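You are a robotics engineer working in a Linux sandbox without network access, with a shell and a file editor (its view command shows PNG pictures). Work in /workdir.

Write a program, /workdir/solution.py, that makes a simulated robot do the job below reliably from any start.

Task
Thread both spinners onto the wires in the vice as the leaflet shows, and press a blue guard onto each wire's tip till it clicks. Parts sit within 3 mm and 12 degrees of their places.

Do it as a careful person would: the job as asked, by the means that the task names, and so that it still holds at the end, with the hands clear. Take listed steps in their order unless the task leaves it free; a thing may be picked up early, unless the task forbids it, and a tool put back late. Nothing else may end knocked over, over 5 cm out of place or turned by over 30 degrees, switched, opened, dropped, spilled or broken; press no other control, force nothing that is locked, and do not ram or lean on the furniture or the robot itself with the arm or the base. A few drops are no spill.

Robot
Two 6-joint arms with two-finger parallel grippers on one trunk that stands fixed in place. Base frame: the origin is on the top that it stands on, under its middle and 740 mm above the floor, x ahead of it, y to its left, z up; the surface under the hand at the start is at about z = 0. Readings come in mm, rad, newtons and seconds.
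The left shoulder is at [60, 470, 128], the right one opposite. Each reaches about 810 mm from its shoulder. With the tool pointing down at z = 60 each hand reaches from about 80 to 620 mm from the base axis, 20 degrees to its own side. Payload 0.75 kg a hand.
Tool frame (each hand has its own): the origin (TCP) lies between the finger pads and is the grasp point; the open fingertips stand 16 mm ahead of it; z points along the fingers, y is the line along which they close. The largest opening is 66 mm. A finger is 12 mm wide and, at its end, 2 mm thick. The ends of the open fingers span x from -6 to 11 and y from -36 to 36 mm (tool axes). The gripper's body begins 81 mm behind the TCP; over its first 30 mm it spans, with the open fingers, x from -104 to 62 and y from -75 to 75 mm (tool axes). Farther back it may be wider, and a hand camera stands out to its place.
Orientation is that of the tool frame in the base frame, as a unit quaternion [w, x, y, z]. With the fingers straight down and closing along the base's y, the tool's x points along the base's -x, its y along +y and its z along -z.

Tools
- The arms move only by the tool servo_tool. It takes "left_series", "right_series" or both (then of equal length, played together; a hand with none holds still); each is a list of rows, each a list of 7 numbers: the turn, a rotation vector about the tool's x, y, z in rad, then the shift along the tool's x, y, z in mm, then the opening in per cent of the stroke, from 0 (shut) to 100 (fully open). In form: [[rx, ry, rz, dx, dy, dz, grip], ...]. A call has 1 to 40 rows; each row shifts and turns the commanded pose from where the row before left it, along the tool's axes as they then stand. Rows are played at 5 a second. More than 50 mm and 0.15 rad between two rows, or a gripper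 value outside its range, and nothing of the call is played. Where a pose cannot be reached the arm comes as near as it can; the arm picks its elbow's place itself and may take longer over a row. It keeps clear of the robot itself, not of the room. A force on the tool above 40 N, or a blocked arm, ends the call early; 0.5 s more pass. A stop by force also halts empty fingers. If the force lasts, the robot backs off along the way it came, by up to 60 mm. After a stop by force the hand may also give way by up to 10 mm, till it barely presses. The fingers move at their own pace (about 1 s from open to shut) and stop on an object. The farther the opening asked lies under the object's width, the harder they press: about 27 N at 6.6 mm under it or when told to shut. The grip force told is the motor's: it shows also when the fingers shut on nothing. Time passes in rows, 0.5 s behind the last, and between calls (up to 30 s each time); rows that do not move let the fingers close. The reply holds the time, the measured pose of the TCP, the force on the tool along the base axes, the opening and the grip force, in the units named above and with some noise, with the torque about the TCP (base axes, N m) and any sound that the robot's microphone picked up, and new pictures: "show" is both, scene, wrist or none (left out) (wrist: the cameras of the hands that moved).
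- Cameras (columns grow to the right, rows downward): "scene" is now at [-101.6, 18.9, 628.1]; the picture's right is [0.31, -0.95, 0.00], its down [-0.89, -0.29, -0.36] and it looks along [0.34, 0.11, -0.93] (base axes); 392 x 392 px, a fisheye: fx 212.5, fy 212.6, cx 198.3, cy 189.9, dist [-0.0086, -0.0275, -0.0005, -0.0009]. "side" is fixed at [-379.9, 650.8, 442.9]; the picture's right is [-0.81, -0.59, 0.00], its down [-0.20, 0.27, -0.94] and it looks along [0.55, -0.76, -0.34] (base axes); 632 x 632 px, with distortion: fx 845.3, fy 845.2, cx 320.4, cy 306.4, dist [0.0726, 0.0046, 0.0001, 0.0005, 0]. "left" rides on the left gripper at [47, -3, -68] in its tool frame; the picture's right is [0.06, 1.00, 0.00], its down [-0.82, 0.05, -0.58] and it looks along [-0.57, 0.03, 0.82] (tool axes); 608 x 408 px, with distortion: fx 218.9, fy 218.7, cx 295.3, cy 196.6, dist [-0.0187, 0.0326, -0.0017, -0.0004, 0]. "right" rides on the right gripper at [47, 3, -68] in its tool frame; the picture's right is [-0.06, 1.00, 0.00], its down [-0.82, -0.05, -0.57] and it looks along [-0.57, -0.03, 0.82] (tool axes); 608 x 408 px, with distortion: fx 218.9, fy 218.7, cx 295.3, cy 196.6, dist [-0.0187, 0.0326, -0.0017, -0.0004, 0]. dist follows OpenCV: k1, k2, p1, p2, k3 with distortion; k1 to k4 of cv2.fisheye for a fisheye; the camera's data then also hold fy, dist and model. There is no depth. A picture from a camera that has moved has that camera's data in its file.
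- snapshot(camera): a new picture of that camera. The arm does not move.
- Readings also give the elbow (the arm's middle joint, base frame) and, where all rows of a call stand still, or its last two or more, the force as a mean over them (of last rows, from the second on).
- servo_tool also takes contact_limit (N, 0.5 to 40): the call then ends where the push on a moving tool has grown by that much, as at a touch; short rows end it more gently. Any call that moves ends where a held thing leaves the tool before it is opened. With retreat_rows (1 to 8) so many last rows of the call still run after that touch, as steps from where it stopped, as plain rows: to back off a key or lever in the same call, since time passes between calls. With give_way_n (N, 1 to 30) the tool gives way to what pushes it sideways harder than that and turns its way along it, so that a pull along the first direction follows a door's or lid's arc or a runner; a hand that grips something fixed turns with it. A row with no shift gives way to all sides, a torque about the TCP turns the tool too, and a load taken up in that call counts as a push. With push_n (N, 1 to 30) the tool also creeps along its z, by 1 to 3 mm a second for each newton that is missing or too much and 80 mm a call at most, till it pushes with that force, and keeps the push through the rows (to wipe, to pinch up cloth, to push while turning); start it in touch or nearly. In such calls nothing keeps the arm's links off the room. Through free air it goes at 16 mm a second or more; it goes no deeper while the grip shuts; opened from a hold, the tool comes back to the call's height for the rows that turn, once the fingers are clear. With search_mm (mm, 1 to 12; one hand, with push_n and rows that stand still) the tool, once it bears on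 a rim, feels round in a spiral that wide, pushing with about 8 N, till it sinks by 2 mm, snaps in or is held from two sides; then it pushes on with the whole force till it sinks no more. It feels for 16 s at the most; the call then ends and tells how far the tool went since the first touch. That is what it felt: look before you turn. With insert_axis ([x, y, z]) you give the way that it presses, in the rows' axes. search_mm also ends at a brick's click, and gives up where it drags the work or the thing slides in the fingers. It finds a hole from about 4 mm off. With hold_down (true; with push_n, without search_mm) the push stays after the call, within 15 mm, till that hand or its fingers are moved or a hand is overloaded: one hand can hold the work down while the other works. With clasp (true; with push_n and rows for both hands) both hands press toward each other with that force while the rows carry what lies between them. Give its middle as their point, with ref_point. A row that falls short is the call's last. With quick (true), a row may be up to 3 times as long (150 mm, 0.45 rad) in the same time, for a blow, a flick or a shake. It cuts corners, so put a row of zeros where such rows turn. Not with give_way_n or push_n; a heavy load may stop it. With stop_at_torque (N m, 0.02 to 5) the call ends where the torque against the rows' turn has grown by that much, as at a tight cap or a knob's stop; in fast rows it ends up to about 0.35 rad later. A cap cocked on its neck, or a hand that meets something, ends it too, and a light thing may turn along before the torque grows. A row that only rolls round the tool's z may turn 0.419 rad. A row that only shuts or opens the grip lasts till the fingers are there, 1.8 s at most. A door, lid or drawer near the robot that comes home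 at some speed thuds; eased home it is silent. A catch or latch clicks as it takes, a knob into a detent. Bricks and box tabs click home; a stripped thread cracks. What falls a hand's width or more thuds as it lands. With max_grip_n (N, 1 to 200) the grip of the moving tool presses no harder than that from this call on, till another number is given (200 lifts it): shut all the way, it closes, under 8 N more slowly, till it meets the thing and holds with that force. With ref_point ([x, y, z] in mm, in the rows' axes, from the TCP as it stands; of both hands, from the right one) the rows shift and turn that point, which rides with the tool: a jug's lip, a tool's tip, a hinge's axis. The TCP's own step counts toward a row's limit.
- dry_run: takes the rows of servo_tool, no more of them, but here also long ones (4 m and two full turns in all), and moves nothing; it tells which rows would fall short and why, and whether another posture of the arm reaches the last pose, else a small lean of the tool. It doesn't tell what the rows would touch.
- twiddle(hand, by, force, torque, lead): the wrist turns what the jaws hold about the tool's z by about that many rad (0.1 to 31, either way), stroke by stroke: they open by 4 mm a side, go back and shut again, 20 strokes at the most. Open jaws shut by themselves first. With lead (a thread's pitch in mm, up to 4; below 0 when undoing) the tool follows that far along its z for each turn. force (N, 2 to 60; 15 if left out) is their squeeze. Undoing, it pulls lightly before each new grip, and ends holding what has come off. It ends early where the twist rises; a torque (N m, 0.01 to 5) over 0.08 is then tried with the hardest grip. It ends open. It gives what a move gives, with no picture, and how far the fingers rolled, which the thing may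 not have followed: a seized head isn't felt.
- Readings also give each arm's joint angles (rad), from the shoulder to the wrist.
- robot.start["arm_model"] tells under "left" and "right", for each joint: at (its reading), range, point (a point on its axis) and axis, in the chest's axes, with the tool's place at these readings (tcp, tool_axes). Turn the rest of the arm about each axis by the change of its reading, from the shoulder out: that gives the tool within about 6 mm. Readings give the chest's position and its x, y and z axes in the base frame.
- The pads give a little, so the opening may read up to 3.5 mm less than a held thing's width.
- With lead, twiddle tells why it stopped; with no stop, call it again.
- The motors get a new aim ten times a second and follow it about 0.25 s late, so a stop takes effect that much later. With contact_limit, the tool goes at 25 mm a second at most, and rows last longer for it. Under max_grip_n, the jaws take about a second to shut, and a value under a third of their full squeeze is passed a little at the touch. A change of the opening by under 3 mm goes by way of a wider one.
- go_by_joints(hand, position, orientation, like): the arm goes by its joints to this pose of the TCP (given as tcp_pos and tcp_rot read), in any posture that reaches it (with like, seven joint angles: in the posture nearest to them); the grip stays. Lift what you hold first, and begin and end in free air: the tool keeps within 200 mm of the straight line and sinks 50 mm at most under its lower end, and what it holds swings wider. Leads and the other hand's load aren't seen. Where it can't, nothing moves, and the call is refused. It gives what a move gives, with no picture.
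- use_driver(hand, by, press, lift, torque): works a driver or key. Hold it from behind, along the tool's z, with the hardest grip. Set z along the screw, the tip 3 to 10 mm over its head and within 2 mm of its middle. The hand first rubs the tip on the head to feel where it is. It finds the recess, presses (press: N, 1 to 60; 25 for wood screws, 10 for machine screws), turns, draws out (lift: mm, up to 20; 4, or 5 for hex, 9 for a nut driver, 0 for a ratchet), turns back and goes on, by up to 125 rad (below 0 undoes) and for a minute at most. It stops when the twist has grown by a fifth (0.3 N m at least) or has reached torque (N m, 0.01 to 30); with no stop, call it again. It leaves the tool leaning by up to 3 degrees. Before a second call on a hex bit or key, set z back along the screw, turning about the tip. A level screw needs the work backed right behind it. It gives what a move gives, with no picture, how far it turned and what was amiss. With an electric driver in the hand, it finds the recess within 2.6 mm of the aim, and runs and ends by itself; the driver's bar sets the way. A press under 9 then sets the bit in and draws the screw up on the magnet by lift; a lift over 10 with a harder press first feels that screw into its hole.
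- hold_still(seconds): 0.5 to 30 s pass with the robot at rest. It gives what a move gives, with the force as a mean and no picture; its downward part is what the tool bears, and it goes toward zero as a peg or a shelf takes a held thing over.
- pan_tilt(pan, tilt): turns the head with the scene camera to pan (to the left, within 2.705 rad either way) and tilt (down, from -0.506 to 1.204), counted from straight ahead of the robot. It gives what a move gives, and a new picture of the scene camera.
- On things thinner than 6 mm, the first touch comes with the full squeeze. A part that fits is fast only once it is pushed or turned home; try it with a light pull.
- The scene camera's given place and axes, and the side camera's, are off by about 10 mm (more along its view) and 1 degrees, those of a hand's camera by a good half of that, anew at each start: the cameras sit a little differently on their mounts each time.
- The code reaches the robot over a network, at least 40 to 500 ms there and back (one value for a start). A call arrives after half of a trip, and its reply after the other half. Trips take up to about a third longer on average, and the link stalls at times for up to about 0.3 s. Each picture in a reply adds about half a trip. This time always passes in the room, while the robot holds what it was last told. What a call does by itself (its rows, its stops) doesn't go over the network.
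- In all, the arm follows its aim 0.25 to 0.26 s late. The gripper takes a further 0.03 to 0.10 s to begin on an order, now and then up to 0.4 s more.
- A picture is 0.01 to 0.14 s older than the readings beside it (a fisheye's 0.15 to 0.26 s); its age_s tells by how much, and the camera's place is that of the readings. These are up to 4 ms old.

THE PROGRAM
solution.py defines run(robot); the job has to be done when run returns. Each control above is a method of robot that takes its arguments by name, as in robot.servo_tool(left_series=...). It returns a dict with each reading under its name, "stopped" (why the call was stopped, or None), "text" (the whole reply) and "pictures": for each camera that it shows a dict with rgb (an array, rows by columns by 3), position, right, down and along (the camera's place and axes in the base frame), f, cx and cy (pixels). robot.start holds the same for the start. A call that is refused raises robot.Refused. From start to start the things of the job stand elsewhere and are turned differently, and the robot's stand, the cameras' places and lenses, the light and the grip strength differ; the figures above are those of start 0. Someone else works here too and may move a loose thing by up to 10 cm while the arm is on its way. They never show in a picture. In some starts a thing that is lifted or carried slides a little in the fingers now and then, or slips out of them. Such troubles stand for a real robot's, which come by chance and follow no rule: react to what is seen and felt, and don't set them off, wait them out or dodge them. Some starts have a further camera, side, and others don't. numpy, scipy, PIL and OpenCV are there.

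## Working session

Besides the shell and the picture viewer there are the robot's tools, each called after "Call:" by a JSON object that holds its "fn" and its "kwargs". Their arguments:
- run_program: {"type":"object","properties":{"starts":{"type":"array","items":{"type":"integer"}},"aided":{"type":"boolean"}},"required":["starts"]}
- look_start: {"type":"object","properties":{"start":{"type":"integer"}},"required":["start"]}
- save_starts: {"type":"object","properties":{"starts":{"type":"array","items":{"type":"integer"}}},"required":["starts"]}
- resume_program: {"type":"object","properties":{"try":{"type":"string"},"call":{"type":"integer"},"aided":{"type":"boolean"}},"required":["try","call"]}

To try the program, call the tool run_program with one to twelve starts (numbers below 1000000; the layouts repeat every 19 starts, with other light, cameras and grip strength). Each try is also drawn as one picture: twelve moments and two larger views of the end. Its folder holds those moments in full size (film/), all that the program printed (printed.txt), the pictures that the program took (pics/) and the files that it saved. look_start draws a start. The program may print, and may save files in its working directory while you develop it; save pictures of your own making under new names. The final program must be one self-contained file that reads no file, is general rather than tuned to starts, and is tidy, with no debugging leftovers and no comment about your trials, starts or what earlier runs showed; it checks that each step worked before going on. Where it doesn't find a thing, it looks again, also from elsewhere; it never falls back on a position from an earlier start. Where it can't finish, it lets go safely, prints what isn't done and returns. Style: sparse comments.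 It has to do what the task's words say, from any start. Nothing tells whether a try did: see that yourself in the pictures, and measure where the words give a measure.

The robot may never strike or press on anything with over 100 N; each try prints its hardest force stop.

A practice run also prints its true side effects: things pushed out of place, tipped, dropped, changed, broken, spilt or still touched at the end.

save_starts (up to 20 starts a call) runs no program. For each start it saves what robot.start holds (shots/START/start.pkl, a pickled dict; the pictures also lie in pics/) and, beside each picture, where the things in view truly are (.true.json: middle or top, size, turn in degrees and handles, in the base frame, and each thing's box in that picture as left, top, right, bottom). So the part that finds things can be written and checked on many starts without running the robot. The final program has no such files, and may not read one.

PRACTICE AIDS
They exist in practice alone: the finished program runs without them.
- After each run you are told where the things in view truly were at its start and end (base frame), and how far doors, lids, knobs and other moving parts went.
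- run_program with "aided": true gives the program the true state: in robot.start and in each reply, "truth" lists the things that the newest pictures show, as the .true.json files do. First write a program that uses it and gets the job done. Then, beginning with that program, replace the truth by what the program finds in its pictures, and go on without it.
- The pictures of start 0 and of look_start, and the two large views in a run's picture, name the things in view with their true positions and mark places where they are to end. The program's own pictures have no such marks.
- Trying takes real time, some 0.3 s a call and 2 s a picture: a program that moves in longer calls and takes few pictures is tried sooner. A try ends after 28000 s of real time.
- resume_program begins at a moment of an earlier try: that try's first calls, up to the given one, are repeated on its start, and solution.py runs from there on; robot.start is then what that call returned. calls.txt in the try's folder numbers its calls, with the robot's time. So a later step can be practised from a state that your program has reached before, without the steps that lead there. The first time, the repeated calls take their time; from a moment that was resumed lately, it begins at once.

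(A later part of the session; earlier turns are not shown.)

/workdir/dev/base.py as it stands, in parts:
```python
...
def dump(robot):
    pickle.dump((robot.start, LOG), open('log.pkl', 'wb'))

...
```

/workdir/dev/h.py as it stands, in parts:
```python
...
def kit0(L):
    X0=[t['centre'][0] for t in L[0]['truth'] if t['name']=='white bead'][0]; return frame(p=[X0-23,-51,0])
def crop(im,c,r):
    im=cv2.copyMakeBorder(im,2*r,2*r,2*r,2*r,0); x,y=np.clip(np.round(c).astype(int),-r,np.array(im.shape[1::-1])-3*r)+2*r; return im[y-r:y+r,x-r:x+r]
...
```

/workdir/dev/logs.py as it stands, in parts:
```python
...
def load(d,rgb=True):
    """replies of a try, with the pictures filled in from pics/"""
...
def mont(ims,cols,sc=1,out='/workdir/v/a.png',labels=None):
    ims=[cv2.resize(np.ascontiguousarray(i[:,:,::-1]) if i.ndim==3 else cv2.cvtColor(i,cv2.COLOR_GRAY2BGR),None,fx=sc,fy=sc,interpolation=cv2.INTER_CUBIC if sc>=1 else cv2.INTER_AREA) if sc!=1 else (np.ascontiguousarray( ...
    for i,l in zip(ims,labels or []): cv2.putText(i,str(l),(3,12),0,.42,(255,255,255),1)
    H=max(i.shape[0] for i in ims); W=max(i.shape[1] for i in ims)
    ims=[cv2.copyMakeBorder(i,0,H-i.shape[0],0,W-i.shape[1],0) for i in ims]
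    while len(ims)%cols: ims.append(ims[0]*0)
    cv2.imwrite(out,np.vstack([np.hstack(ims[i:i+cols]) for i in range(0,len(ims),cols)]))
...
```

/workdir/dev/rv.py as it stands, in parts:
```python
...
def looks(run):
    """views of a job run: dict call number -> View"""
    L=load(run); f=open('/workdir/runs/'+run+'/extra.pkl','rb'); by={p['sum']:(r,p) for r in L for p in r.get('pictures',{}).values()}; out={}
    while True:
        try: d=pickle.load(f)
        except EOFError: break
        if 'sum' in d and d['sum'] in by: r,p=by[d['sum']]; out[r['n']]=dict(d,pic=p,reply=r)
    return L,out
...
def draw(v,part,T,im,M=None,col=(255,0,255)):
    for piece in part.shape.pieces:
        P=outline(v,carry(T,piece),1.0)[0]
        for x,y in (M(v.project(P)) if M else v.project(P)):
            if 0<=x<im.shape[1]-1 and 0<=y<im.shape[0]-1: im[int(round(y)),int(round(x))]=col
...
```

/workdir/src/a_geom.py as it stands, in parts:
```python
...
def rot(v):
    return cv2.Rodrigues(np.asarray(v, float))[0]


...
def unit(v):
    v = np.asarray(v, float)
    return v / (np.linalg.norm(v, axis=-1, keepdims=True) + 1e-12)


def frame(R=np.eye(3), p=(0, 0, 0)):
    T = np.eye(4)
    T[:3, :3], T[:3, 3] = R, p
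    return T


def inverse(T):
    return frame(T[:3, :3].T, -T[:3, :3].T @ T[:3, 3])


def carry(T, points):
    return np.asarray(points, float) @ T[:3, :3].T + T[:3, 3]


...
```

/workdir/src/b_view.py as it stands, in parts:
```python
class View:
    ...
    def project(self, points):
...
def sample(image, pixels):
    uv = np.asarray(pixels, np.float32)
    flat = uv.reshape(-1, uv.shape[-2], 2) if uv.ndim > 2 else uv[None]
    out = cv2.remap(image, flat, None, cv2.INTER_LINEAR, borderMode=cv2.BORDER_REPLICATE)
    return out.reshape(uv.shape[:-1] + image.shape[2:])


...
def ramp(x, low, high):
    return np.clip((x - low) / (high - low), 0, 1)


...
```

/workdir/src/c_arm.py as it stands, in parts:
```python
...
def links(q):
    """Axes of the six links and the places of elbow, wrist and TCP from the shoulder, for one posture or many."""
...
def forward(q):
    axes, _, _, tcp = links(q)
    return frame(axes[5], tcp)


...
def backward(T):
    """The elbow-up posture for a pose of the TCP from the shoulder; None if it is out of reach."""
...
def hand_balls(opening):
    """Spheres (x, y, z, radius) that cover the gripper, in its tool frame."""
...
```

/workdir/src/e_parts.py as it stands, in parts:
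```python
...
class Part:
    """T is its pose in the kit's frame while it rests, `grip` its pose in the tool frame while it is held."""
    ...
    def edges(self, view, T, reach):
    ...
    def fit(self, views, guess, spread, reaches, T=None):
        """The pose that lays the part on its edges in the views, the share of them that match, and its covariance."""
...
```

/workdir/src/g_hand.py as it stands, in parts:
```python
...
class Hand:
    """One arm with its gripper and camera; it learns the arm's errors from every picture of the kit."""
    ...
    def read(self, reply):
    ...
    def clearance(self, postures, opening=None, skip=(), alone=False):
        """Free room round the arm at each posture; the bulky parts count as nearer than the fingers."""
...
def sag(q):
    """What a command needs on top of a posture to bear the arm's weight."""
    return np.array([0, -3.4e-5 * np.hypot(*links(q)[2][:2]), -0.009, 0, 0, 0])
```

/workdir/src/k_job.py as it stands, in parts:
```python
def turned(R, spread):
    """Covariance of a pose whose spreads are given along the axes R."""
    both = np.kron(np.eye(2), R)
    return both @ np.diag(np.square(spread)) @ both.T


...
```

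```bash
cd /workdir && cat > dev/dry2.py <<'EOF'
from dev.dry import *
from scipy.optimize import differential_evolution
B=hand_balls(66)
near=lambda q:np.hypot(*forward(q)[:2,3])<300
Qh=np.array([q for n,q,k in hit if near(q) and H[n].clearance(q,alone=True)[0]>-3 and k>12]); 
Qf=np.array([q for n,q in free if near(q) and q[2]>2.2 and H[n].clearance(q,alone=True)[0]>0]); print(len(Qh),len(Qf))
pickle.dump((Qh,Qf),open('/tmp/q.pkl','wb'))
import cv2
ims=[]
def scat(fx,fy,rx,ry,lab):
    im=np.full((330,420,3),255,np.uint8)
    for Q,c in ((Qf,(150,200,150)),(Qh,(255,0,0))):
        for x,y in zip(fx(Q),fy(Q)): cv2.circle(im,(int((x-rx[0])/(rx[1]-rx[0])*420),int(330-(y-ry[0])/(ry[1]-ry[0])*330)),1,c,-1)
    cv2.putText(im,lab+' %s %s'%(rx,ry),(3,12),0,.4,(0,0,0),1); ims.append(im)
def at(Q,z,x=0):
    ax,el,wr,tcp=links(Q); P=tcp+ax[5]@np.array([x,0,z]); return P
r=lambda P:np.hypot(P[:,0],P[:,1])
scat(lambda Q:Q[:,1],lambda Q:Q[:,2],(-1,.3),(2.2,2.95),'q2,q3')
scat(lambda Q:Q[:,4],lambda Q:Q[:,2],(0.2,2),(2.2,2.95),'q5,q3')
scat(lambda Q:Q[:,5],lambda Q:Q[:,2],(-3.2,3.2),(2.2,2.95),'q6,q3')
for z in (-200,-130,-90): scat(lambda Q:r(at(Q,z)),lambda Q:at(Q,z)[:,2],(60,260),(-60,200),'r,z at %d'%z)
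mont(ims,3)
EOF
OMP_NUM_THREADS=1 python3 -m dev.dry2
```

```text
295 17747
```

View /workdir/v/a.png

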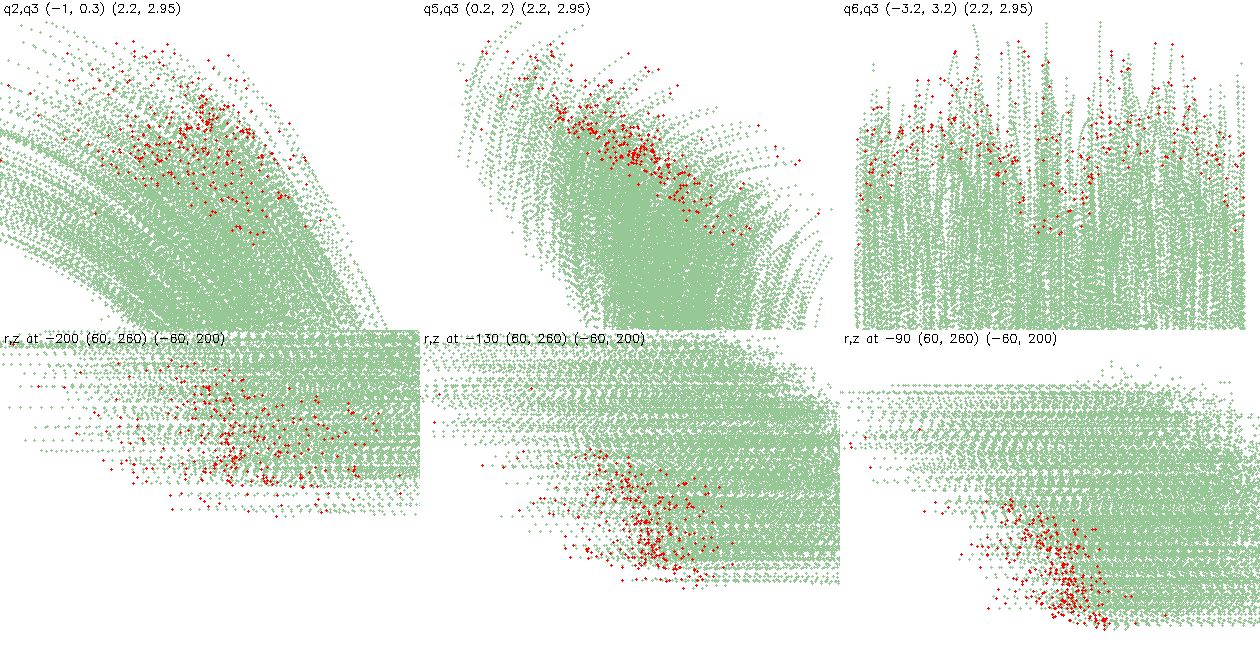

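```bash
cd /workdir && cat > dev/dry2.py <<'EOF'
from dev.dry import *
from scipy.optimize import differential_evolution
B=hand_balls(66)
Qh,Qf=pickle.load(open('/tmp/q.pkl','rb')); Qf=Qf[::3]
def pts(Q):
    axes,el,wr,tcp=links(Q); C=tcp[:,None]+B[:,:3]@axes[5].transpose(0,2,1); return np.hypot(C[...,0],C[...,1]),C[...,2]+128
Ph,Pf=pts(Qh),pts(Qf)
def dist(P,p):
    R,h,m=p[:3]
    d=np.hypot(np.maximum(P[0]-R,0),np.maximum(P[1]-h,0))-B[:,3]-m*(B[:,3]>15)
    return d.min(1)
def loss(p):
    m=np.sort(dist(Ph,p))[-5]; return ramp(dist(Pf,p)-m,4,-4).mean()
r=differential_evolution(loss,[(0,120),(0,160),(0,40)],maxiter=25,popsize=8,seed=0); print(r.x,r.fun,np.sort(dist(Ph,r.x))[-12:],np.percentile(dist(Ph,r.x),[10,50,90]))
d=dist(Ph,r.x)
for i in np.argsort(-d)[:12]: print(Qh[i],d[i].round())
# grid of tool-frame points: which reach farthest out when refused
axes,el,wr,tcp=links(Qh)
import cv2
im=np.full((400,800,3),255,np.uint8)
for Q,c in ((Qf,(150,200,150)),(Qh,(255,0,0))):
    axes,el,wr,tcp=links(Q)
    for k,h in enumerate((-60,-10)):
        P=np.einsum('nij,ni->nj',axes[5],np.array([0,0,h])-tcp)
        for p in P:
            if -130<p[2]<-50: cv2.circle(im,(int(200+400*k+p[0]*.8),int(200+p[1]*.8)),1,c,-1)
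mont([im],1)
EOF
OMP_NUM_THREADS=1 python3 -m dev.dry2
```

```text
[ 7.31 40.93  0.  ] 0.07711677379062973 [114.34 114.54 115.19 115.47 115.5  115.58 115.66 115.66 119.8  125.99 128.68 135.75] [ 87.59 102.45 111.78]
[-0.36 -1.    2.58  0.5   1.83  1.12] 136.0
[-2.3  -0.71  2.46  0.34  1.91  0.6 ] 129.0
[ 0.21 -1.13  2.58  0.43  1.81 -1.78] 126.0
[-0.63 -1.12  2.62  0.45  1.72 -1.72] 120.0
[-0.59 -0.21  2.39  0.15  1.54 -2.92] 116.0
[ 0.08 -0.75  2.72  0.08  1.05 -0.53] 116.0
[-0.49 -0.55  2.54  0.09  1.26  0.65] 116.0
[-0.44 -1.1   2.59 -0.4   1.73  1.76] 115.0
[ 0.76 -0.6   2.56  0.06  1.32 -2.75] 115.0
[ 0.24 -0.24  2.75  0.86  0.73  1.06] 115.0
[-0.84 -0.55  2.53  0.15  1.32 -2.41] 115.0
[ 0.21 -0.27  2.44  0.3   1.46  0.47] 114.0
```

View /workdir/v/a.png

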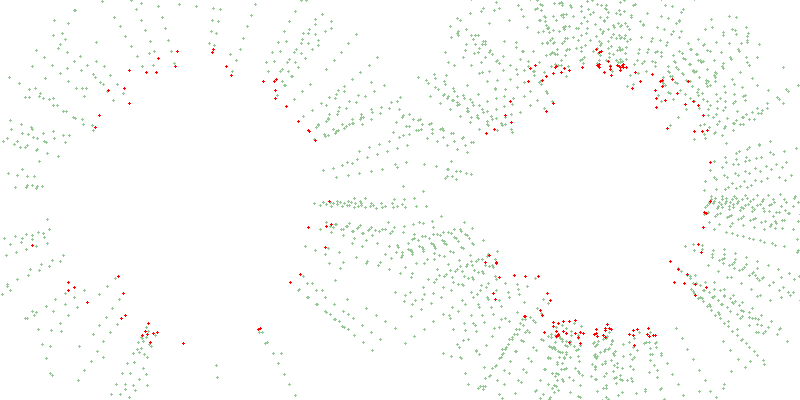

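```bash
cd /workdir && python3 - <<'EOF'
from dev.h import *
L=load('013_start5',False)
print(L[81]['truth'][:2])
EOF
sed -n '/^63 /,/^101 /p' runs/013_start5/notes.txt | grep -v approach | cut -c1-150;  sed -n '/^190 /,/^218 /p' runs/013_start5/notes.txt | grep -v approach | cut -c1-150; for s in 1 2 3 5; do grep -B2 SLID runs/013_start$s/notes.txt | cut -c1-120 | grep -v -E 'SLID|--'; done
```

```text
[{'name': 'red sleeve', 'centre': [219.0, -1.0, 76.0], 'size': [10.0, 10.0, 18.0], 'yaw': -129.0, 'tilt': 0, 'foot_top_z': [67.0, 85.0]}, {'name': 'black bead', 'centre': [293.0, 149.0, 22.0], 'size': [13.0, 13.0, 10.0], 'yaw': -90.0, 'tilt': 0, 'foot_top_z': [17.0, 27.0]}]
63 t191 on wire red sleeve 0.79 [ 0.24 0.15 -117.92] [ 0.24 0.15 -0.92 -0.02 -0.06 -0.02] 104.17 True
63 t191 PICK green sleeve right lean 24.00 cost 0.05 23.98 0
64 t197 recheck green sleeve 0.86 [-0.28 -0.33 -0. 0. -0. 0. ] 45
64 t197 recheck green sleeve 0.86 [-0.28 -0.33 -0. 0. -0. 0. ] 45
64 t197  rest green sleeve [[0.83 0] [0.80 0] [0.49 86] [0.39 83]]
64 t197 inspect green sleeve 0.83 [-0.04 -0.13 0.09 -0. -0. 0. ]
67 t203 recheck green sleeve 0.81 [-0.09 1.68 0.05 0. 0. 0. ] 25
68 t205 down [ 1.19 0.17 -16.63] [-1. 1.41 0.31 0. 0. -0. ]
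70 t208 shut 8.80 9.98 [-0.6 0.03 0.17 -0. 0. -0. ]
73 t220 held green sleeve 0.38 [-0.24 0.12 0.47 0.01 0.02 0. ] 515
73 t220  wide 0.46 [-2.8 -0.04 5.63 -0.01 0.06 -0. ]
81 t235 held green sleeve 0.39 [-0.41 0.13 0.54 0. 0.02 0. ] 431
81 t235  wide 0.51 [ 2.18 0.17 1.77 0.01 -0.03 0. ]
81 t235 SLID
81 t235 over tip [ 2.28 -0.71 5.63]
89 t250 held green sleeve 0.43 [-0.65 0.02 -0.52 0. 0.03 0. ] 428
89 t250  wide 0.49 [-1.56 0.29 1.88 0.01 0.1 0.01]
89 t250 over tip [-1.05 -0.06 2.74]
95 t262 held green sleeve 0.42 [-0.01 0.02 -0.1 0. 0. 0. ] 430
95 t262  wide 0.40 [ 0.53 0. -0.69 -0. 0.04 0. ]
95 t262 over tip [-0.32 -0.18 4.26]
96 t264  force [1.00 -0.10 2.40]
96 t264 held green sleeve 0.50 [-0.37 0.05 -0.49 0. 0.02 0. ] 399
96 t264  wide 0.51 [-0.03 0.04 -1.84 0. -0. 0. ]
96 t264 entered [ 1.31 0.12 -4.37]
97 t269  force [1.00 1.60 3.30]
97 t269 held green sleeve 0.32 [-0.33 -0.09 -0.08 -0. 0.01 -0. ] 214
97 t269  wide 0.50 [-3.58 0.04 0.32 -0. 0.05 -0. ]
97 t269 SLID
97 t269 low [-1.08 -0.29 -3.19]
101 t278 on wire green sleeve 0.72 [ -0.5 -0.66 -96.79] [-0.5 -0.66 0.51 -0.01 0. -0.05] -122.57 True
197 t508 held silver body 0.52 [-1.72 -0.05 0.02 0. -0.04 -0. ] 221
197 t508  wide 0.80 [-2.67 -0.06 1.41 0. 0.02 0. ]
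197 t508 SLID
197 t508 over tip [-1.11 3.08 4.41]
205 t523 held silver body 0.81 [ 0.05 -0. 0.08 -0. 0.01 -0. ] 222
205 t523  wide 0.80 [ 0.01 -0.01 0.17 -0. 0.01 0. ]
205 t523 over tip [-0.16 -1.09 4.57]
212 t537 held silver body 0.82 [ 0.07 -0.02 0.05 0. 0.01 -0. ] 223
212 t537  wide 0.82 [ 0.03 -0.02 0.16 0. 0.01 -0. ]
212 t537 over tip [-0.4 -0.19 4.18]
213 t540  force [1.10 2.00 1.90]
213 t540 held silver body 0.80 [ 0.07 -0. 0.01 0. 0.01 0. ] 210
213 t540  wide 0.80 [ 0.1 -0.01 0.01 0. 0.01 0. ]
213 t540 entered [ 0.59 -1.09 -5.1 ]
214 t544  force [0.90 0.60 2.50]
214 t544 held silver body 0.76 [ 0.01 -0.08 -0.4 0.01 -0.01 0. ] 148
214 t544  wide 0.79 [ 0.47 -0.04 -1.36 0.01 -0.01 0. ]
214 t544 low [ 0.14 -1.38 1.8 ]
218 t552 on wire silver body 0.64 [ 0.28 -0.44 -66.84] [ 0.28 -0.44 1.46 -0.07 -0.01 -0.03] 118.22 True
155 t405 held silver body 0.40 [-0.5 -0.05 -0.07 -0. 0.02 -0. ] 242
155 t405  wide 0.67 [-2.74 -0.02 0.32 -0. -0.15 -0. ]
180 t469 held yellow bead 0.59 [ 0.18 -0.09 -1.11 0. 0.01 0. ] 273
180 t469  wide 0.70 [ 1.18 -0.38 -3.18 0.01 0.01 0. ]
218 t568 held brass bell 0.58 [ 0.46 -0.08 1.17 -0. -0.01 -0. ] 233
218 t568  wide 0.68 [-1.27 0. 4.45 -0.01 -0.06 -0. ]
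152 t386 held silver body 0.57 [-0.63 -0.13 0.7 0.01 0.02 -0. ] 280
152 t386  wide 0.68 [-1.02 -0.19 1.35 0.02 -0.13 0.01]
81 t198 held green sleeve 0.35 [ 0.08 0.06 0.35 0. -0.01 0. ] 355
81 t198  wide 0.52 [ 0.46 0.06 2.55 0.01 -0.12 0. ]
81 t235 held green sleeve 0.39 [-0.41 0.13 0.54 0. 0.02 0. ] 431
81 t235  wide 0.51 [ 2.18 0.17 1.77 0.01 -0.03 0. ]
97 t269 held green sleeve 0.32 [-0.33 -0.09 -0.08 -0. 0.01 -0. ] 214
97 t269  wide 0.50 [-3.58 0.04 0.32 -0. 0.05 -0. ]
197 t508 held silver body 0.52 [-1.72 -0.05 0.02 0. -0.04 -0. ] 221
197 t508  wide 0.80 [-2.67 -0.06 1.41 0. 0.02 0. ]
236 t598 held yellow bead 0.42 [ 0.2 0.16 -0.03 0.01 0.04 0. ] 309
236 t598  wide 0.53 [ 1.5 0.05 -1.82 0.01 0.12 0. ]
431 t1077 held black bead 0.63 [-0.1 0.06 -0.76 0.01 -0.04 0. ] 210
431 t1077  wide 0.76 [ 1.93 0.09 -4.1 -0.01 -0.02 -0.01]
```

```bash
cd /workdir && mkdir -p data/keep && cat > dev/held.py <<'EOF'
from dev.rv import *
def heldset(run):
    L,D=looks(run); K=inverse(kit0(L)); out=[]
    for n,d in sorted(D.items()):
        if d['load']:
            name,grip=d['load']; p=Part(name); c=carry(d['tool'],grip[:3,3])
            T=[t for t in d['reply'].get('truth',[]) if t['name'].split()[0]==p.colour]
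            t=min(T,key=lambda t:np.linalg.norm(carry(K,t['centre'])-c),default=None)
            if t is not None and np.linalg.norm(carry(K,t['centre'])-c)>20: t=None
            out.append(dict(d,run=run,name=name,grip=grip,true=None if t is None else carry(K,t['centre']),tilt=None if t is None else t['tilt'],reply=None))
    return out
def show(d,Ts=(),r=45,sc=3):
    v=mk(d); p=Part(d['name']); c=v.project(carry(d['tool'],d['grip'][:3,3])); c=np.round(c)
    im=cv2.resize(crop(pic(d['pic'])['rgb'],c,r),None,fx=sc,fy=sc,interpolation=cv2.INTER_CUBIC)
    im=(255*(im/255.)**0.6).astype(np.uint8)
    for T,col in zip(Ts,((255,0,255),(0,255,255),(255,255,0))): draw(v,p,T,im,lambda uv:(uv-c+r+.5)*sc-.5,col)
    return im
if __name__=='__main__':
    S=[d for r in sys.argv[1:] for d in heldset(r)]
    pickle.dump(S,open('data/held.pkl','wb')); print(len(S))
EOF
python3 -m dev.held 013_start1 013_start2 013_start3 013_start5; python3 - <<'EOF'
from dev.held import *
S=pickle.load(open('data/held.pkl','rb'))
ims=[];lab=[]
for run,ns in (('013_start5',(73,81,96,97,197,236,431)),('013_start1',(155,180,218)),('013_start2',(152,371)),('013_start3',(81,))):
    for d in S:
        if d['run']==run and d['n'] in ns:
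            T=d['tool']@d['grip']; Ts=[T]
            if d['true'] is not None: Ts.append(frame(T[:3,:3],d['true'])); print(run,d['n'],d['name'],carry(inverse(d['tool']),d['true'])-d['grip'][:3,3],d['tilt'],d['width'])
            ims.append(show(d,Ts)); lab.append('%s %d'%(run[-1],d['n']))
mont(ims,5,labels=lab)
EOF
```

```text
260
013_start5 73 green sleeve [-0.19 -1.13  1.  ] 0 8.8
013_start5 81 green sleeve [-0.48 -0.63  1.08] 1 8.8
013_start5 96 green sleeve [-2.02 -0.81 -0.14] 1 8.8
013_start5 97 green sleeve [-2.79 -0.29  0.08] 1 8.8
013_start5 197 silver body [ 0.53  0.08 -0.39] 1 11.6
013_start5 236 yellow bead [ 0.52 -0.57  0.84] 3 11.9
013_start5 431 black bead [ 0.62 -0.92  0.83] 3 11.8
013_start1 155 silver body [-1.98 -0.29 -0.28] 2 12.0
013_start1 180 yellow bead [ 0.62 -0.66  0.27] 2 12.0
013_start1 218 brass bell [ 0.84 -0.27  2.17] 2 15.3
013_start2 152 silver body [ 1.38  0.27 -1.15] 1 12.3
013_start2 371 blue guard [-0.48 -0.71  0.99] 3 11.5
013_start3 81 green sleeve [ 0.8  -1.07 -0.55] 0 8.7
```

View /workdir/v/a.png

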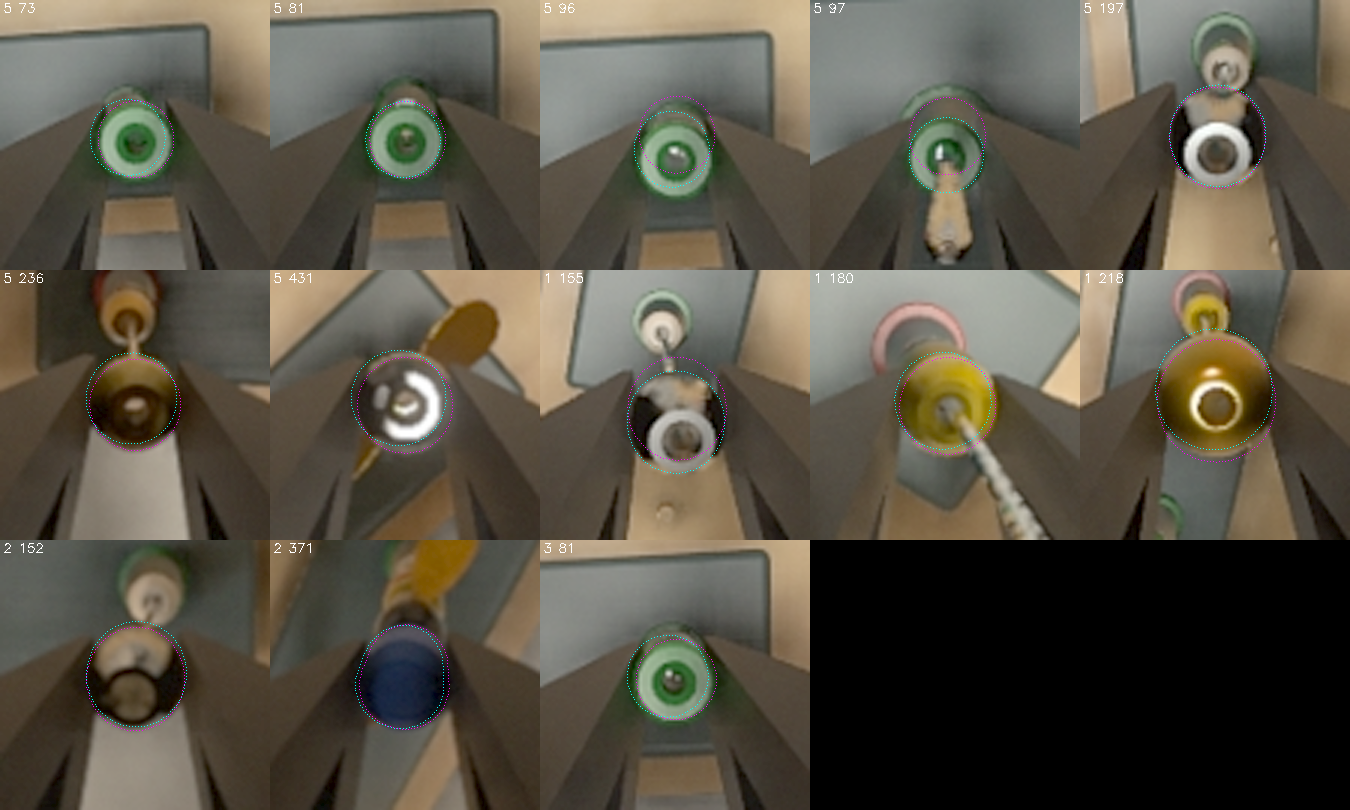

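```bash
cd /workdir && cat > dev/tmp.py <<'EOF'
from dev.held import *
S=pickle.load(open('data/held.pkl','rb'))
seen={}
ims=[];lab=[]
for d in S:
    k=(d['name'] if 'bead' not in d['name'] else d['name'].split()[0])
    key=(k,d['run'])
    if key in seen: continue
    seen[key]=1
    if d['run'][-1] in '23' or 'bead' not in d['name']:
        ims.append((k,show(d,[d['tool']@d['grip']] if 0 else [],r=26,sc=3.6 if 0 else 3)))
ims.sort(key=lambda a:a[0])
mont([i for _,i in ims],9,labels=[k for k,_ in ims])
for run in sorted({d['run'] for d in S}):
    last=None
    for d in S:
        if d['run']==run and d['true'] is not None:
            e=carry(inverse(d['tool']),d['true'])
            if last is not None and last[0]==d['name'] and d['n']-last[2]<12 and (np.linalg.norm(e-last[1])>1.9 or abs(d['tilt']-last[3])>3): print(run,d['n'],d['name'],e-last[1],last[3],d['tilt'])
            if last is None or last[0]!=d['name']:
                g=e-d['grip'][:3,3]
                if np.linalg.norm(g)>1.9: print('first',run,d['n'],d['name'],g,d['tilt'])
            last=(d['name'],e,d['n'],d['tilt'])
EOF
python3 -m dev.tmp
```

```text
first 013_start1 155 silver body [-1.98 -0.29 -0.28] 2
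013_start1 158 silver body [-0.37  0.46  0.14] 2 9
013_start1 160 silver body [-0.02  0.52 -0.68] 9 4
first 013_start1 218 brass bell [ 0.84 -0.27  2.17] 2
first 013_start2 215 brass bell [ 1.36 -1.08  1.54] 0
first 013_start3 178 silver body [ 1.45 -0.48 -1.21] 1
013_start3 258 brass bell [ 0.79 -0.38  0.56] 0 4
013_start5 242 yellow bead [-0.15  0.6  -0.18] 3 7
first 013_start5 269 orange bead [ 2.59 -0.3   1.08] 6
```

View /workdir/v/a.png

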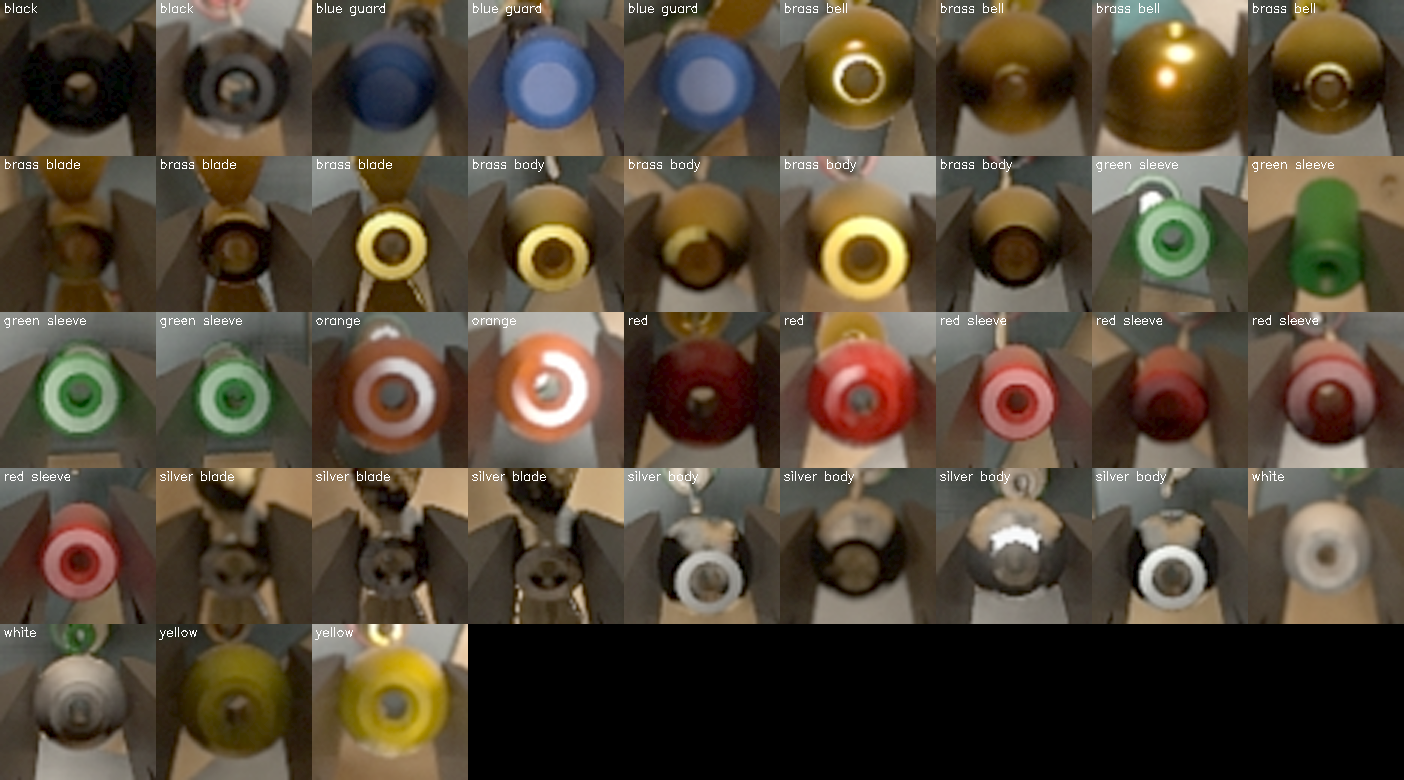

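```bash
cd /workdir && cat > dev/tmp.py <<'EOF'
from dev.held import *
import collections
S=pickle.load(open('data/held.pkl','rb'))
P=collections.defaultdict(list); O=collections.defaultdict(list); Z=collections.defaultdict(list)
rs=np.arange(1,9.6,0.1)
first={}
for d in S:
    v=mk(d); v.hidden[:]=0; p=Part(d['name']); p.grip=d['grip']
    T0=d['tool']@d['grip']; ax=d['tool'][:3,:3]
    if d['true'] is not None and np.linalg.norm(d['true']-T0[:3,3])>1.8: continue
    if T0[2,3]<170: continue
    T,share,_=p.fit([v],T0,turned(ax,[.8,.4,.4,.02,.04,.02]),(4,3))
    key=p.kind if p.kind!='body' else p.name
    if unit(v.eye-T[:3,3])@T[:3,2]<.8: continue
    a=np.arange(48)*np.pi/24
    pts=carry(T,np.stack(np.broadcast_arrays(rs[:,None]*np.cos(a),rs[:,None]*np.sin(a),p.shape.half),-1))
    c=np.log(sample(v.rgb,v.project(pts))+12); g=np.linalg.norm(np.gradient(c,axis=0),axis=-1); P[key].append(np.minimum(g,0.08).mean(1))
    if d['true'] is not None: Z[key].append((d['true']-T[:3,3])@unit(T[:3,3]-v.eye))
    e=p.edges(v,T,3)[0]; loc=carry(inverse(T),e.points); best=e.strength[:,0]>.5
    O[key]+=[(z,o/np.linalg.norm(s)) for z,o,s in zip(loc[best,2],e.offset[best,0],e.slope[best])]
for k in P:
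    m=np.mean(P[k],0); pk=[(round(rs[i],1),round(m[i]*100,1)) for i in range(1,len(m)-1) if m[i]>m[i-1] and m[i]>=m[i+1]]
    o=np.array(O[k]); zs=np.unique(np.round(o[:,0]/2)*2)
    print(k,len(P[k]),[(float(a),float(b)) for a,b in pk],'depth err',np.round(np.mean(Z[k]),2) if Z[k] else None)
    print('    sil',[(int(z),round(float(np.median(o[abs(o[:,0]-z)<=1,1])),2),int((abs(o[:,0]-z)<=1).sum())) for z in zs])
EOF
python3 -m dev.tmp
```

```text
sleeve 26 [(1.4, 6.199999809265137), (2.7, 6.5), (4.6, 7.0), (5.1, 6.900000095367432), (7.0, 3.200000047683716)] depth err -0.18
    sil [(-10, -0.03, 336), (-8, -0.04, 167), (-6, -0.03, 27), (-4, -0.23, 24), (-2, -0.04, 21), (0, -0.01, 23), (2, 0.16, 15), (4, -0.07, 13), (6, -0.44, 13), (8, -0.03, 350), (10, -0.04, 561)]
bead 97 [(1.6, 6.599999904632568), (2.7, 5.800000190734863), (4.1, 6.5), (5.8, 4.900000095367432)] depth err 0.31
    sil [(-2, 0.06, 918), (0, -0.02, 2691), (2, -0.05, 2717)]
brass body 12 [(1.4, 4.5), (2.8, 7.900000095367432), (4.3, 7.300000190734863), (6.7, 2.4000000953674316), (8.1, 2.799999952316284), (9.0, 3.0), (9.2, 3.0999999046325684)] depth err -0.4
    sil [(-6, -0.03, 47), (-4, 0.02, 187), (-2, 0.01, 11), (0, -0.26, 112), (2, -0.08, 3), (4, -0.16, 36), (6, -0.71, 80), (8, -0.43, 5), (10, -0.23, 105), (12, -0.13, 1), (14, -0.13, 2)]
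silver body 8 [(1.4, 4.400000095367432), (2.7, 6.800000190734863), (4.2, 6.199999809265137), (5.4, 3.5999999046325684), (5.6, 3.5999999046325684), (6.0, 3.799999952316284), (6.2, 3.9000000953674316), (7.1, 3.299999952316284), (7.5, 3.4000000953674316)] depth err -0.79
    sil [(-2, -0.08, 102), (0, -0.15, 157), (2, -0.03, 156), (4, -0.54, 87), (6, -0.62, 89), (8, -0.38, 10)]
bell 6 [(2.1, 4.5), (2.3, 4.400000095367432), (2.8, 5.300000190734863), (4.0, 2.700000047683716), (4.5, 2.799999952316284), (6.0, 4.400000095367432), (7.4, 2.299999952316284), (7.7, 2.4000000953674316), (8.6, 2.5999999046325684), (8.9, 2.700000047683716), (9.3, 3.0)] depth err 0.5
    sil [(-6, -0.07, 179), (-4, -0.18, 42), (-2, 0.03, 37), (0, 0.03, 52), (2, -0.02, 107)]
blade 19 [(1.7, 5.0), (2.7, 6.400000095367432), (4.6, 6.599999904632568), (6.3, 3.0999999046325684), (6.6, 3.0999999046325684), (7.2, 2.9000000953674316), (7.8, 2.9000000953674316), (8.1, 2.799999952316284)] depth err 0.63
    sil [(-6, 0.06, 210), (-4, -0.14, 42), (-2, -0.72, 36), (0, 0.08, 34), (2, -0.5, 36), (4, -0.14, 31), (6, -0.09, 233)]
guard 16 [(1.9, 1.0), (3.8, 5.800000190734863), (6.0, 3.5999999046325684), (6.4, 3.700000047683716), (6.7, 3.700000047683716), (8.4, 3.0999999046325684)] depth err 0.87
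    sil [(-8, 0.01, 157), (-6, -0.41, 237), (-4, -0.22, 25), (-2, 0.14, 23), (0, 0.0, 27), (2, 0.07, 27), (4, 0.02, 494), (6, 0.01, 416)]
```

```bash
cd /workdir && sed -n '/^73 /,/^96 /p' runs/013_start5/notes.txt | grep -E 'approach|over' | cut -c1-150;  sed -n '/^190 /,/^213 /p' runs/013_start5/notes.txt | grep -E 'approach|over' | cut -c1-150; for s in 1 2 3 5; do grep -c approach runs/013_start$s/notes.txt; grep -E "entered|low " runs/013_start$s/notes.txt | sed 's/.*\[//;s/\]//' | awk '{r=sqrt($1*$1+$2*$2); printf "%.1f/%.0f ",r,$3} END {print ""}'; done
```

```text
74 t222 approach [ 1.87 -0.14 -2.36] [ 6.06 -4.89 -0.89 -2.72 3.02 5.82]
75 t224 approach [-1.18 -2.35 -1.67] [ -1.75 7.12 -14.56 0.42 5.57 -2.03]
76 t226 approach [-1.55 0.91 0.26] [-4.56 0.92 -0.48 0.65 1.97 -2.14]
77 t228 approach [-0.9 0.69 -0.39] [-3.33 -3.66 3.19 1.25 -3.76 -2.17]
78 t230 approach [-2.02 -0.44 0.35] [-5.27 2.21 -1.7 0.67 -3.57 -8.1 ]
79 t232 approach [ 0.59 -1.46 -1.33] [ 4.51 1.75 -5.42 -4.77 2.12 2.9 ]
80 t234 approach [ 0.19 -0.62 1.4 ] [ 2.13 0.8 4.49 -3.34 -6.66 4.57]
81 t235 over tip [ 2.28 -0.71 5.63]
82 t237 approach [ 0.63 -0.35 -3.67] [ 4.36 -3.87 -5.7 -5.29 6.2 4.19]
83 t239 approach [0.95 0.71 1.61] [ 3.57 -2.98 10.08 -3.82 -6.34 4.39]
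84 t241 approach [-0.75 0.47 -0.27] [-1.17 0.24 -0.68 -1.89 2.17 1.52]
85 t243 approach [ 0.53 -0.54 -1.45] [ 0.06 -1.66 -3.55 3.38 1.07 -2.98]
86 t245 approach [-2.15 0.5 2.63] [ -7.86 0.25 7.41 3.83 -11.24 -3.87]
87 t247 approach [-0.33 -1.95 2.84] [-1.64 8.88 -2.76 3.35 -4.58 -1.01]
88 t249 approach [-0.51 0.15 -2.45] [ 1.33 -2.73 -3.04 -5.63 3.76 -2.9 ]
89 t250 over tip [-1.05 -0.06 2.74]
90 t253 approach [-0.73 -2.09 -2.69] [ 1.72 3.54 -11.95 -5.18 4.82 2.7 ]
91 t255 approach [ 0.07 0.68 -0.52] [ 0.46 -3.68 3.38 -1.5 -1.41 1.73]
92 t257 approach [-0.37 2.16 0.14] [-2.76 -6.47 8.34 1.52 -2.59 -4.17]
93 t259 approach [ 1.78 -0.47 -0.92] [ 2.42 -1.79 -2.11 5.12 1.87 -2.5 ]
94 t261 approach [-0.51 -0.04 -0.46] [-0.94 -1.09 0.17 -0.88 -1.57 -1.87]
95 t262 over tip [-0.32 -0.18 4.26]
190 t495 approach [-0.17 -1.15 -4.48] [ 2.79 -2.33 -11.57 -4.38 6.82 7.76]
191 t497 approach [ 0.93 -1.57 -1.86] [ 3.99 2.96 -9.86 -0.61 7.26 1.25]
192 t499 approach [0.29 0.91 0.22] [-0.7 -2.79 4.04 0.66 -0.86 0.07]
193 t501 approach [-0.54 -1.28 1.61] [ 3.48 4.98 -0.91 -6.54 -4.73 1.14]
194 t503 approach [-1.38 -2.57 -1.26] [ -1.96 8.03 -13.18 3.68 3.81 -0.17]
195 t505 approach [-0.78 -0.97 0.69] [-1.52 5.25 -4.01 1.92 0.62 2.83]
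196 t507 approach [-0.71 3.75 1.34] [ -4.02 -12.64 20. -3.35 -12.25 -2.26]
197 t508 over tip [-1.11 3.08 4.41]
198 t510 approach [ 1.69 -0.09 -0.1 ] [ 2.98 -0.96 0.62 1.8 2.16 -2.1 ]
199 t512 approach [-0.9 -1.62 -1.7 ] [ -1.01 6.04 -12.85 1.42 7.94 -2.14]
200 t514 approach [2.47 0.35 0.3 ] [ 6.27 -6.09 8.46 -2.23 -5.53 7.77]
201 t516 approach [-0.55 0.75 2.37] [-0.64 -0.89 8.85 -2.59 -8.43 -2.33]
202 t518 approach [ 1.45 0.21 -0.22] [ 4.35 -2.76 2.33 -2.89 0.04 4.53]
203 t520 approach [-1.22 -0.44 -0.45] [ -3.05 6.95 -10.61 1.27 10.54 -2.25]
204 t522 approach [ 0.01 -1.42 -0.28] [ 2.93 3.34 -4.91 -2.7 0.15 5.6 ]
205 t523 over tip [-0.16 -1.09 4.57]
206 t526 approach [-1.04 0.3 -1.25] [-4.32 -0.04 -3.89 3.31 4. -5.61]
207 t528 approach [ 1.3 1.15 -0.01] [ 1.08 -5.23 6.28 1.07 -1.11 1.05]
208 t530 approach [ 1.24 -1.34 -0.73] [ 7.04 2.38 -5.8 -5.98 3.55 8.84]
209 t532 approach [-0.62 2.97 -0.95] [-6.37 -9.63 8.86 3.42 -1.04 -5.26]
210 t534 approach [ 0.51 -1.52 0.4 ] [ 4.72 1.82 -0.58 -3.63 -4.98 6.47]
211 t536 approach [0.3 0.42 1.3 ] [-1.44 2.27 1.06 3.4 2.48 -2.17]
212 t537 over tip [-0.4 -0.19 4.18]
73
189.8/8 0.9/-5 0.7/-2 1.7/-1 0.6/-11 0.3/1 0.3/-3 0.9/-4 0.3/-6 0.8/0 0.8/-5 0.5/-4 0.8/-6 0.8/1 164.0/0 0.2/-0 0.0/0 0.4/-1 0.3/-0 0.2/-1 0.3/-8 0.2/-1 0.7/2 0.4/1 0.4/-6 1.0/-2 0.8/-4 0.3/-3 227.0/0 0.3/0 0.1/0 0.5/-1 0.5/-1 0.4/-1 0.4/-1 0.3/-6 0.4/-1 0.6/2 0.4/1 0.2/-3 0.3/-3 
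89
190.5/9 0.2/-7 0.6/-1 0.4/-5 0.4/0 0.5/-6 0.3/-1 0.6/-5 1.1/1 0.9/-6 0.3/2 1.8/-6 0.6/-0 157.0/0 0.1/-0 0.1/-0 0.4/-0 0.4/-0 0.4/-0 0.4/-8 0.6/-0 0.8/-1 0.4/1 0.6/-4 0.4/-1 0.5/-6 0.5/2 227.0/0 0.1/0 0.1/0 0.0/-0 0.1/-0 0.1/-0 0.2/-7 0.0/0 0.4/0 0.4/0 0.6/-7 0.1/-1 0.2/-6 0.4/1 0.5/-5 0.3/1 0.5/-8 0.3/2 0.4/-4 0.5/-3 0.4/-5 0.2/-5 
161
352.1/8 0.7/-6 0.3/-3 0.3/-8 1.1/2 0.3/-6 0.3/0 0.3/-4 0.6/1 0.4/-4 0.4/1 0.4/-5 1.0/-2 199.0/0 0.3/-0 0.1/0 0.2/-0 0.2/-0 0.2/-0 0.6/-5 0.6/-1 0.3/3 0.6/-1 0.2/-1 0.3/0 0.3/-6 0.6/-0 0.5/-2 1.0/-1 264.0/0 0.2/0 0.0/0 0.2/-0 0.2/0 0.1/0 0.1/0 0.5/-4 0.1/-0 0.4/2 0.5/1 0.6/-4 0.9/-1 0.2/-6 0.5/0 0.2/-7 0.5/0 0.7/-6 0.5/1 0.3/-5 0.4/1 0.3/-6 0.4/-5 
193
192.3/8 0.6/-7 0.4/1 1.3/-4 1.1/-3 0.9/-6 0.5/-1 0.6/-7 0.8/2 0.4/-8 0.2/0 1.2/-5 1.4/2 218.0/0 0.4/-0 0.1/0 0.3/-0 0.3/-0 0.5/0 0.5/0 0.3/0 0.4/-4 0.1/0 0.8/-2 0.4/1 0.4/-7 0.4/0 1.0/-5 0.2/1 304.0/0 0.2/-0 0.1/0 0.7/-0 0.6/-0 0.5/-0 1.0/-2 0.5/-0 0.9/-6 0.5/-0 0.7/0 0.6/2 0.5/-7 0.2/-2 0.8/-6 0.6/1 0.2/-6 0.4/0 1.1/-4 0.9/2 0.5/-5 0.7/-4 0.9/-6 0.5/-5 
```

```bash
cd /workdir && cat > dev/cmd.py <<'EOF'
from dev.h import *
def track(run):
    """commanded and measured postures after each call"""
    L=load(run,False); out=[]; cmd={}
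    for r in L:
        for name,s in (('right',1),('left',-1)):
            sh=np.array([60,-470*s,128.]); kw=r['kw']
            if r['name']=='go_by_joints' and kw['hand']==name:
                w,x,y,z=kw['orientation']; cmd[name]=frame(Rotation.from_quat([x,y,z,w]).as_matrix(),kw['position']-sh)
            if name+'_series' in kw and name in cmd:
                path=[backward(cmd[name])]
                for row in kw[name+'_series']:
                    cmd[name]=cmd[name]@frame(rot(row[:3]),row[3:6]); path.append(backward(cmd[name]))
                h=Hand.__new__(Hand); h.name=name; h.sign=np.array([s,1,1,s,1,s]); h.shoulder=sh; h.read(r)
                out.append(dict(n=r['n'],t=r['t'],hand=name,path=np.array(path),q=h.q,F=np.array(r[name+'_wrist_force'])))
    return out
if __name__=='__main__':
    np.set_printoptions(precision=1)
    T=track(sys.argv[1]); a,b=int(sys.argv[2]),int(sys.argv[3]); last=None
    for d in T:
        if a<=d['n']<=b:
            p=d['path']; print(d['n'],'%.2f'%(d['t']-last['t']),len(p)-1,'e',1e3*(p[-1]-sag(p[-1])-d['q']),'last',1e3*(p[-1]-p[-4]) if len(p)>4 else '')
        last=d
EOF
python3 -m dev.cmd 013_start5 190 213;  python3 -m dev.cmd 013_start2 398 406
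```

```text
190 2.40 6 e [ 7.3  9.7 -0.6  0.1  2.3  1.8] last [ 21.   36.   69.8  21.  -61.3 -24. ]
191 2.00 6 e [11.  12.9 -9.3 -0.1  8.9  2.2] last [ 21.   36.   69.8  21.  -61.3 -24. ]
192 2.10 6 e [8.1 8.5 0.2 0.9 4.  1.6] last [ 21.   36.   69.8  21.  -61.3 -24. ]
193 2.00 6 e [12.  15.1 -3.1 -6.  -0.2  2.7] last [ 21.   36.   69.8  21.  -61.3 -24. ]
194 2.00 6 e [  8.   20.2 -15.8   1.6   6.5   1.9] last [ 21.   36.   69.8  21.  -61.3 -24. ]
195 2.10 6 e [  7.6  20.6 -11.9   1.3   4.8   4.8] last [ 21.   36.   69.8  21.  -61.3 -24. ]
196 2.00 6 e [ 4.5  4.8 10.5 -3.2 -7.8  0.8] last [ 21.   36.   69.8  21.  -61.3 -24. ]
197 1.00 1 e [ 4.4  4.6 10.4 -3.1 -7.7  1.1] last 
198 2.40 6 e [ 9.9 11.4 -0.9  0.6  1.7  0.1] last [ 21.   36.   70.2  21.  -61.3 -24. ]
199 2.00 6 e [  7.1  18.  -14.1   1.    8.4  -0.8] last [ 21.   36.   70.2  21.  -61.3 -24. ]
200 2.00 6 e [14.   8.3  2.1 -2.1 -1.9  8.3] last [ 21.   36.   70.2  21.  -61.3 -24. ]
201 2.00 6 e [ 9.6 11.1  5.9 -3.4 -7.   1.3] last [ 21.   36.   70.2  21.  -61.3 -24. ]
202 2.10 6 e [14.3  8.9  2.9 -4.7 -2.   7.2] last [ 21.   36.   70.2  21.  -61.3 -24. ]
203 1.90 6 e [ 8.6 17.4 -9.1 -1.7  8.6  2.2] last [ 21.   36.   70.2  21.  -61.3 -24. ]
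204 2.10 6 e [13.4 16.6 -7.7 -5.2  2.4  9.2] last [ 21.   36.   70.2  21.  -61.3 -24. ]
205 0.90 1 e [13.2 15.7 -7.8 -4.9  2.   9.2] last 
206 2.40 6 e [ 7.3 14.6 -8.6 -0.2  6.3  0.2] last [ 21.   36.   70.3  21.  -61.3 -24. ]
207 2.00 6 e [11.   9.4  0.  -1.1  2.8  4.6] last [ 21.   36.   70.3  21.  -61.3 -24. ]
208 2.10 6 e [17.4 14.9 -9.6 -7.8  7.  12.8] last [ 21.   36.   70.3  21.  -61.3 -24. ]
209 2.00 6 e [ 6.8  3.9  2.8 -0.8  3.8  2.3] last [ 21.   36.   70.3  21.  -61.3 -24. ]
210 2.00 6 e [15.3 11.4 -3.1 -6.4 -0.5 11.9] last [ 21.   36.   70.3  21.  -61.3 -24. ]
211 2.00 6 e [11.1 12.6 -1.7 -0.9  4.9  5.8] last [ 21.   36.   70.3  21.  -61.3 -24. ]
212 1.00 1 e [11.  10.9 -5.3 -3.2  4.6  7.3] last 
213 2.80 8 e [ 4.1 11.6 -4.1 -4.9  1.3  5.3] last [  0.1   1.5   9.6   0.4 -11.1  -1.4]
398 6.50 29 e [ -1.7 -18.5   1.9  -4.2  -5.9  -0.7] last [ -13.1   -6.   -31.5  -41.1   39.7 -252.8]
399 2.10 6 e [  3.6 -20.3  18.    1.4 -10.7   6.1] last [ 21.  -36.   92.2  21.  -67.2  26.8]
400 1.90 6 e [  5.7 -23.8  23.1   0.2 -13.6   6.5] last [ 21.  -36.   92.2  21.  -67.2  26.8]
401 1.90 6 e [  6.8 -19.4  12.5  -0.6  -3.9   4.7] last [ 21.  -36.   92.2  21.  -67.2  26.8]
402 1.90 6 e [  7.6 -20.3  16.7  -1.3  -7.8   7.8] last [ 21.  -36.   92.2  21.  -67.2  26.8]
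403 1.80 6 e [  4.6 -13.3   5.3   0.6   1.    5. ] last [ 21.  -36.   92.2  21.  -67.2  26.8]
404 1.90 6 e [  5.3 -18.7  11.8  -1.8  -3.5   8.1] last [ 21.  -36.   92.2  21.  -67.2  26.8]
405 0.90 1 e [  4.8 -17.6  10.5  -1.3  -3.2   8.4] last 
406 2.50 8 e [  0.2 -20.1  16.6   1.1  -8.3   6.5] last [  0.   -1.2  13.3   0.1 -11.8   3. ]
```

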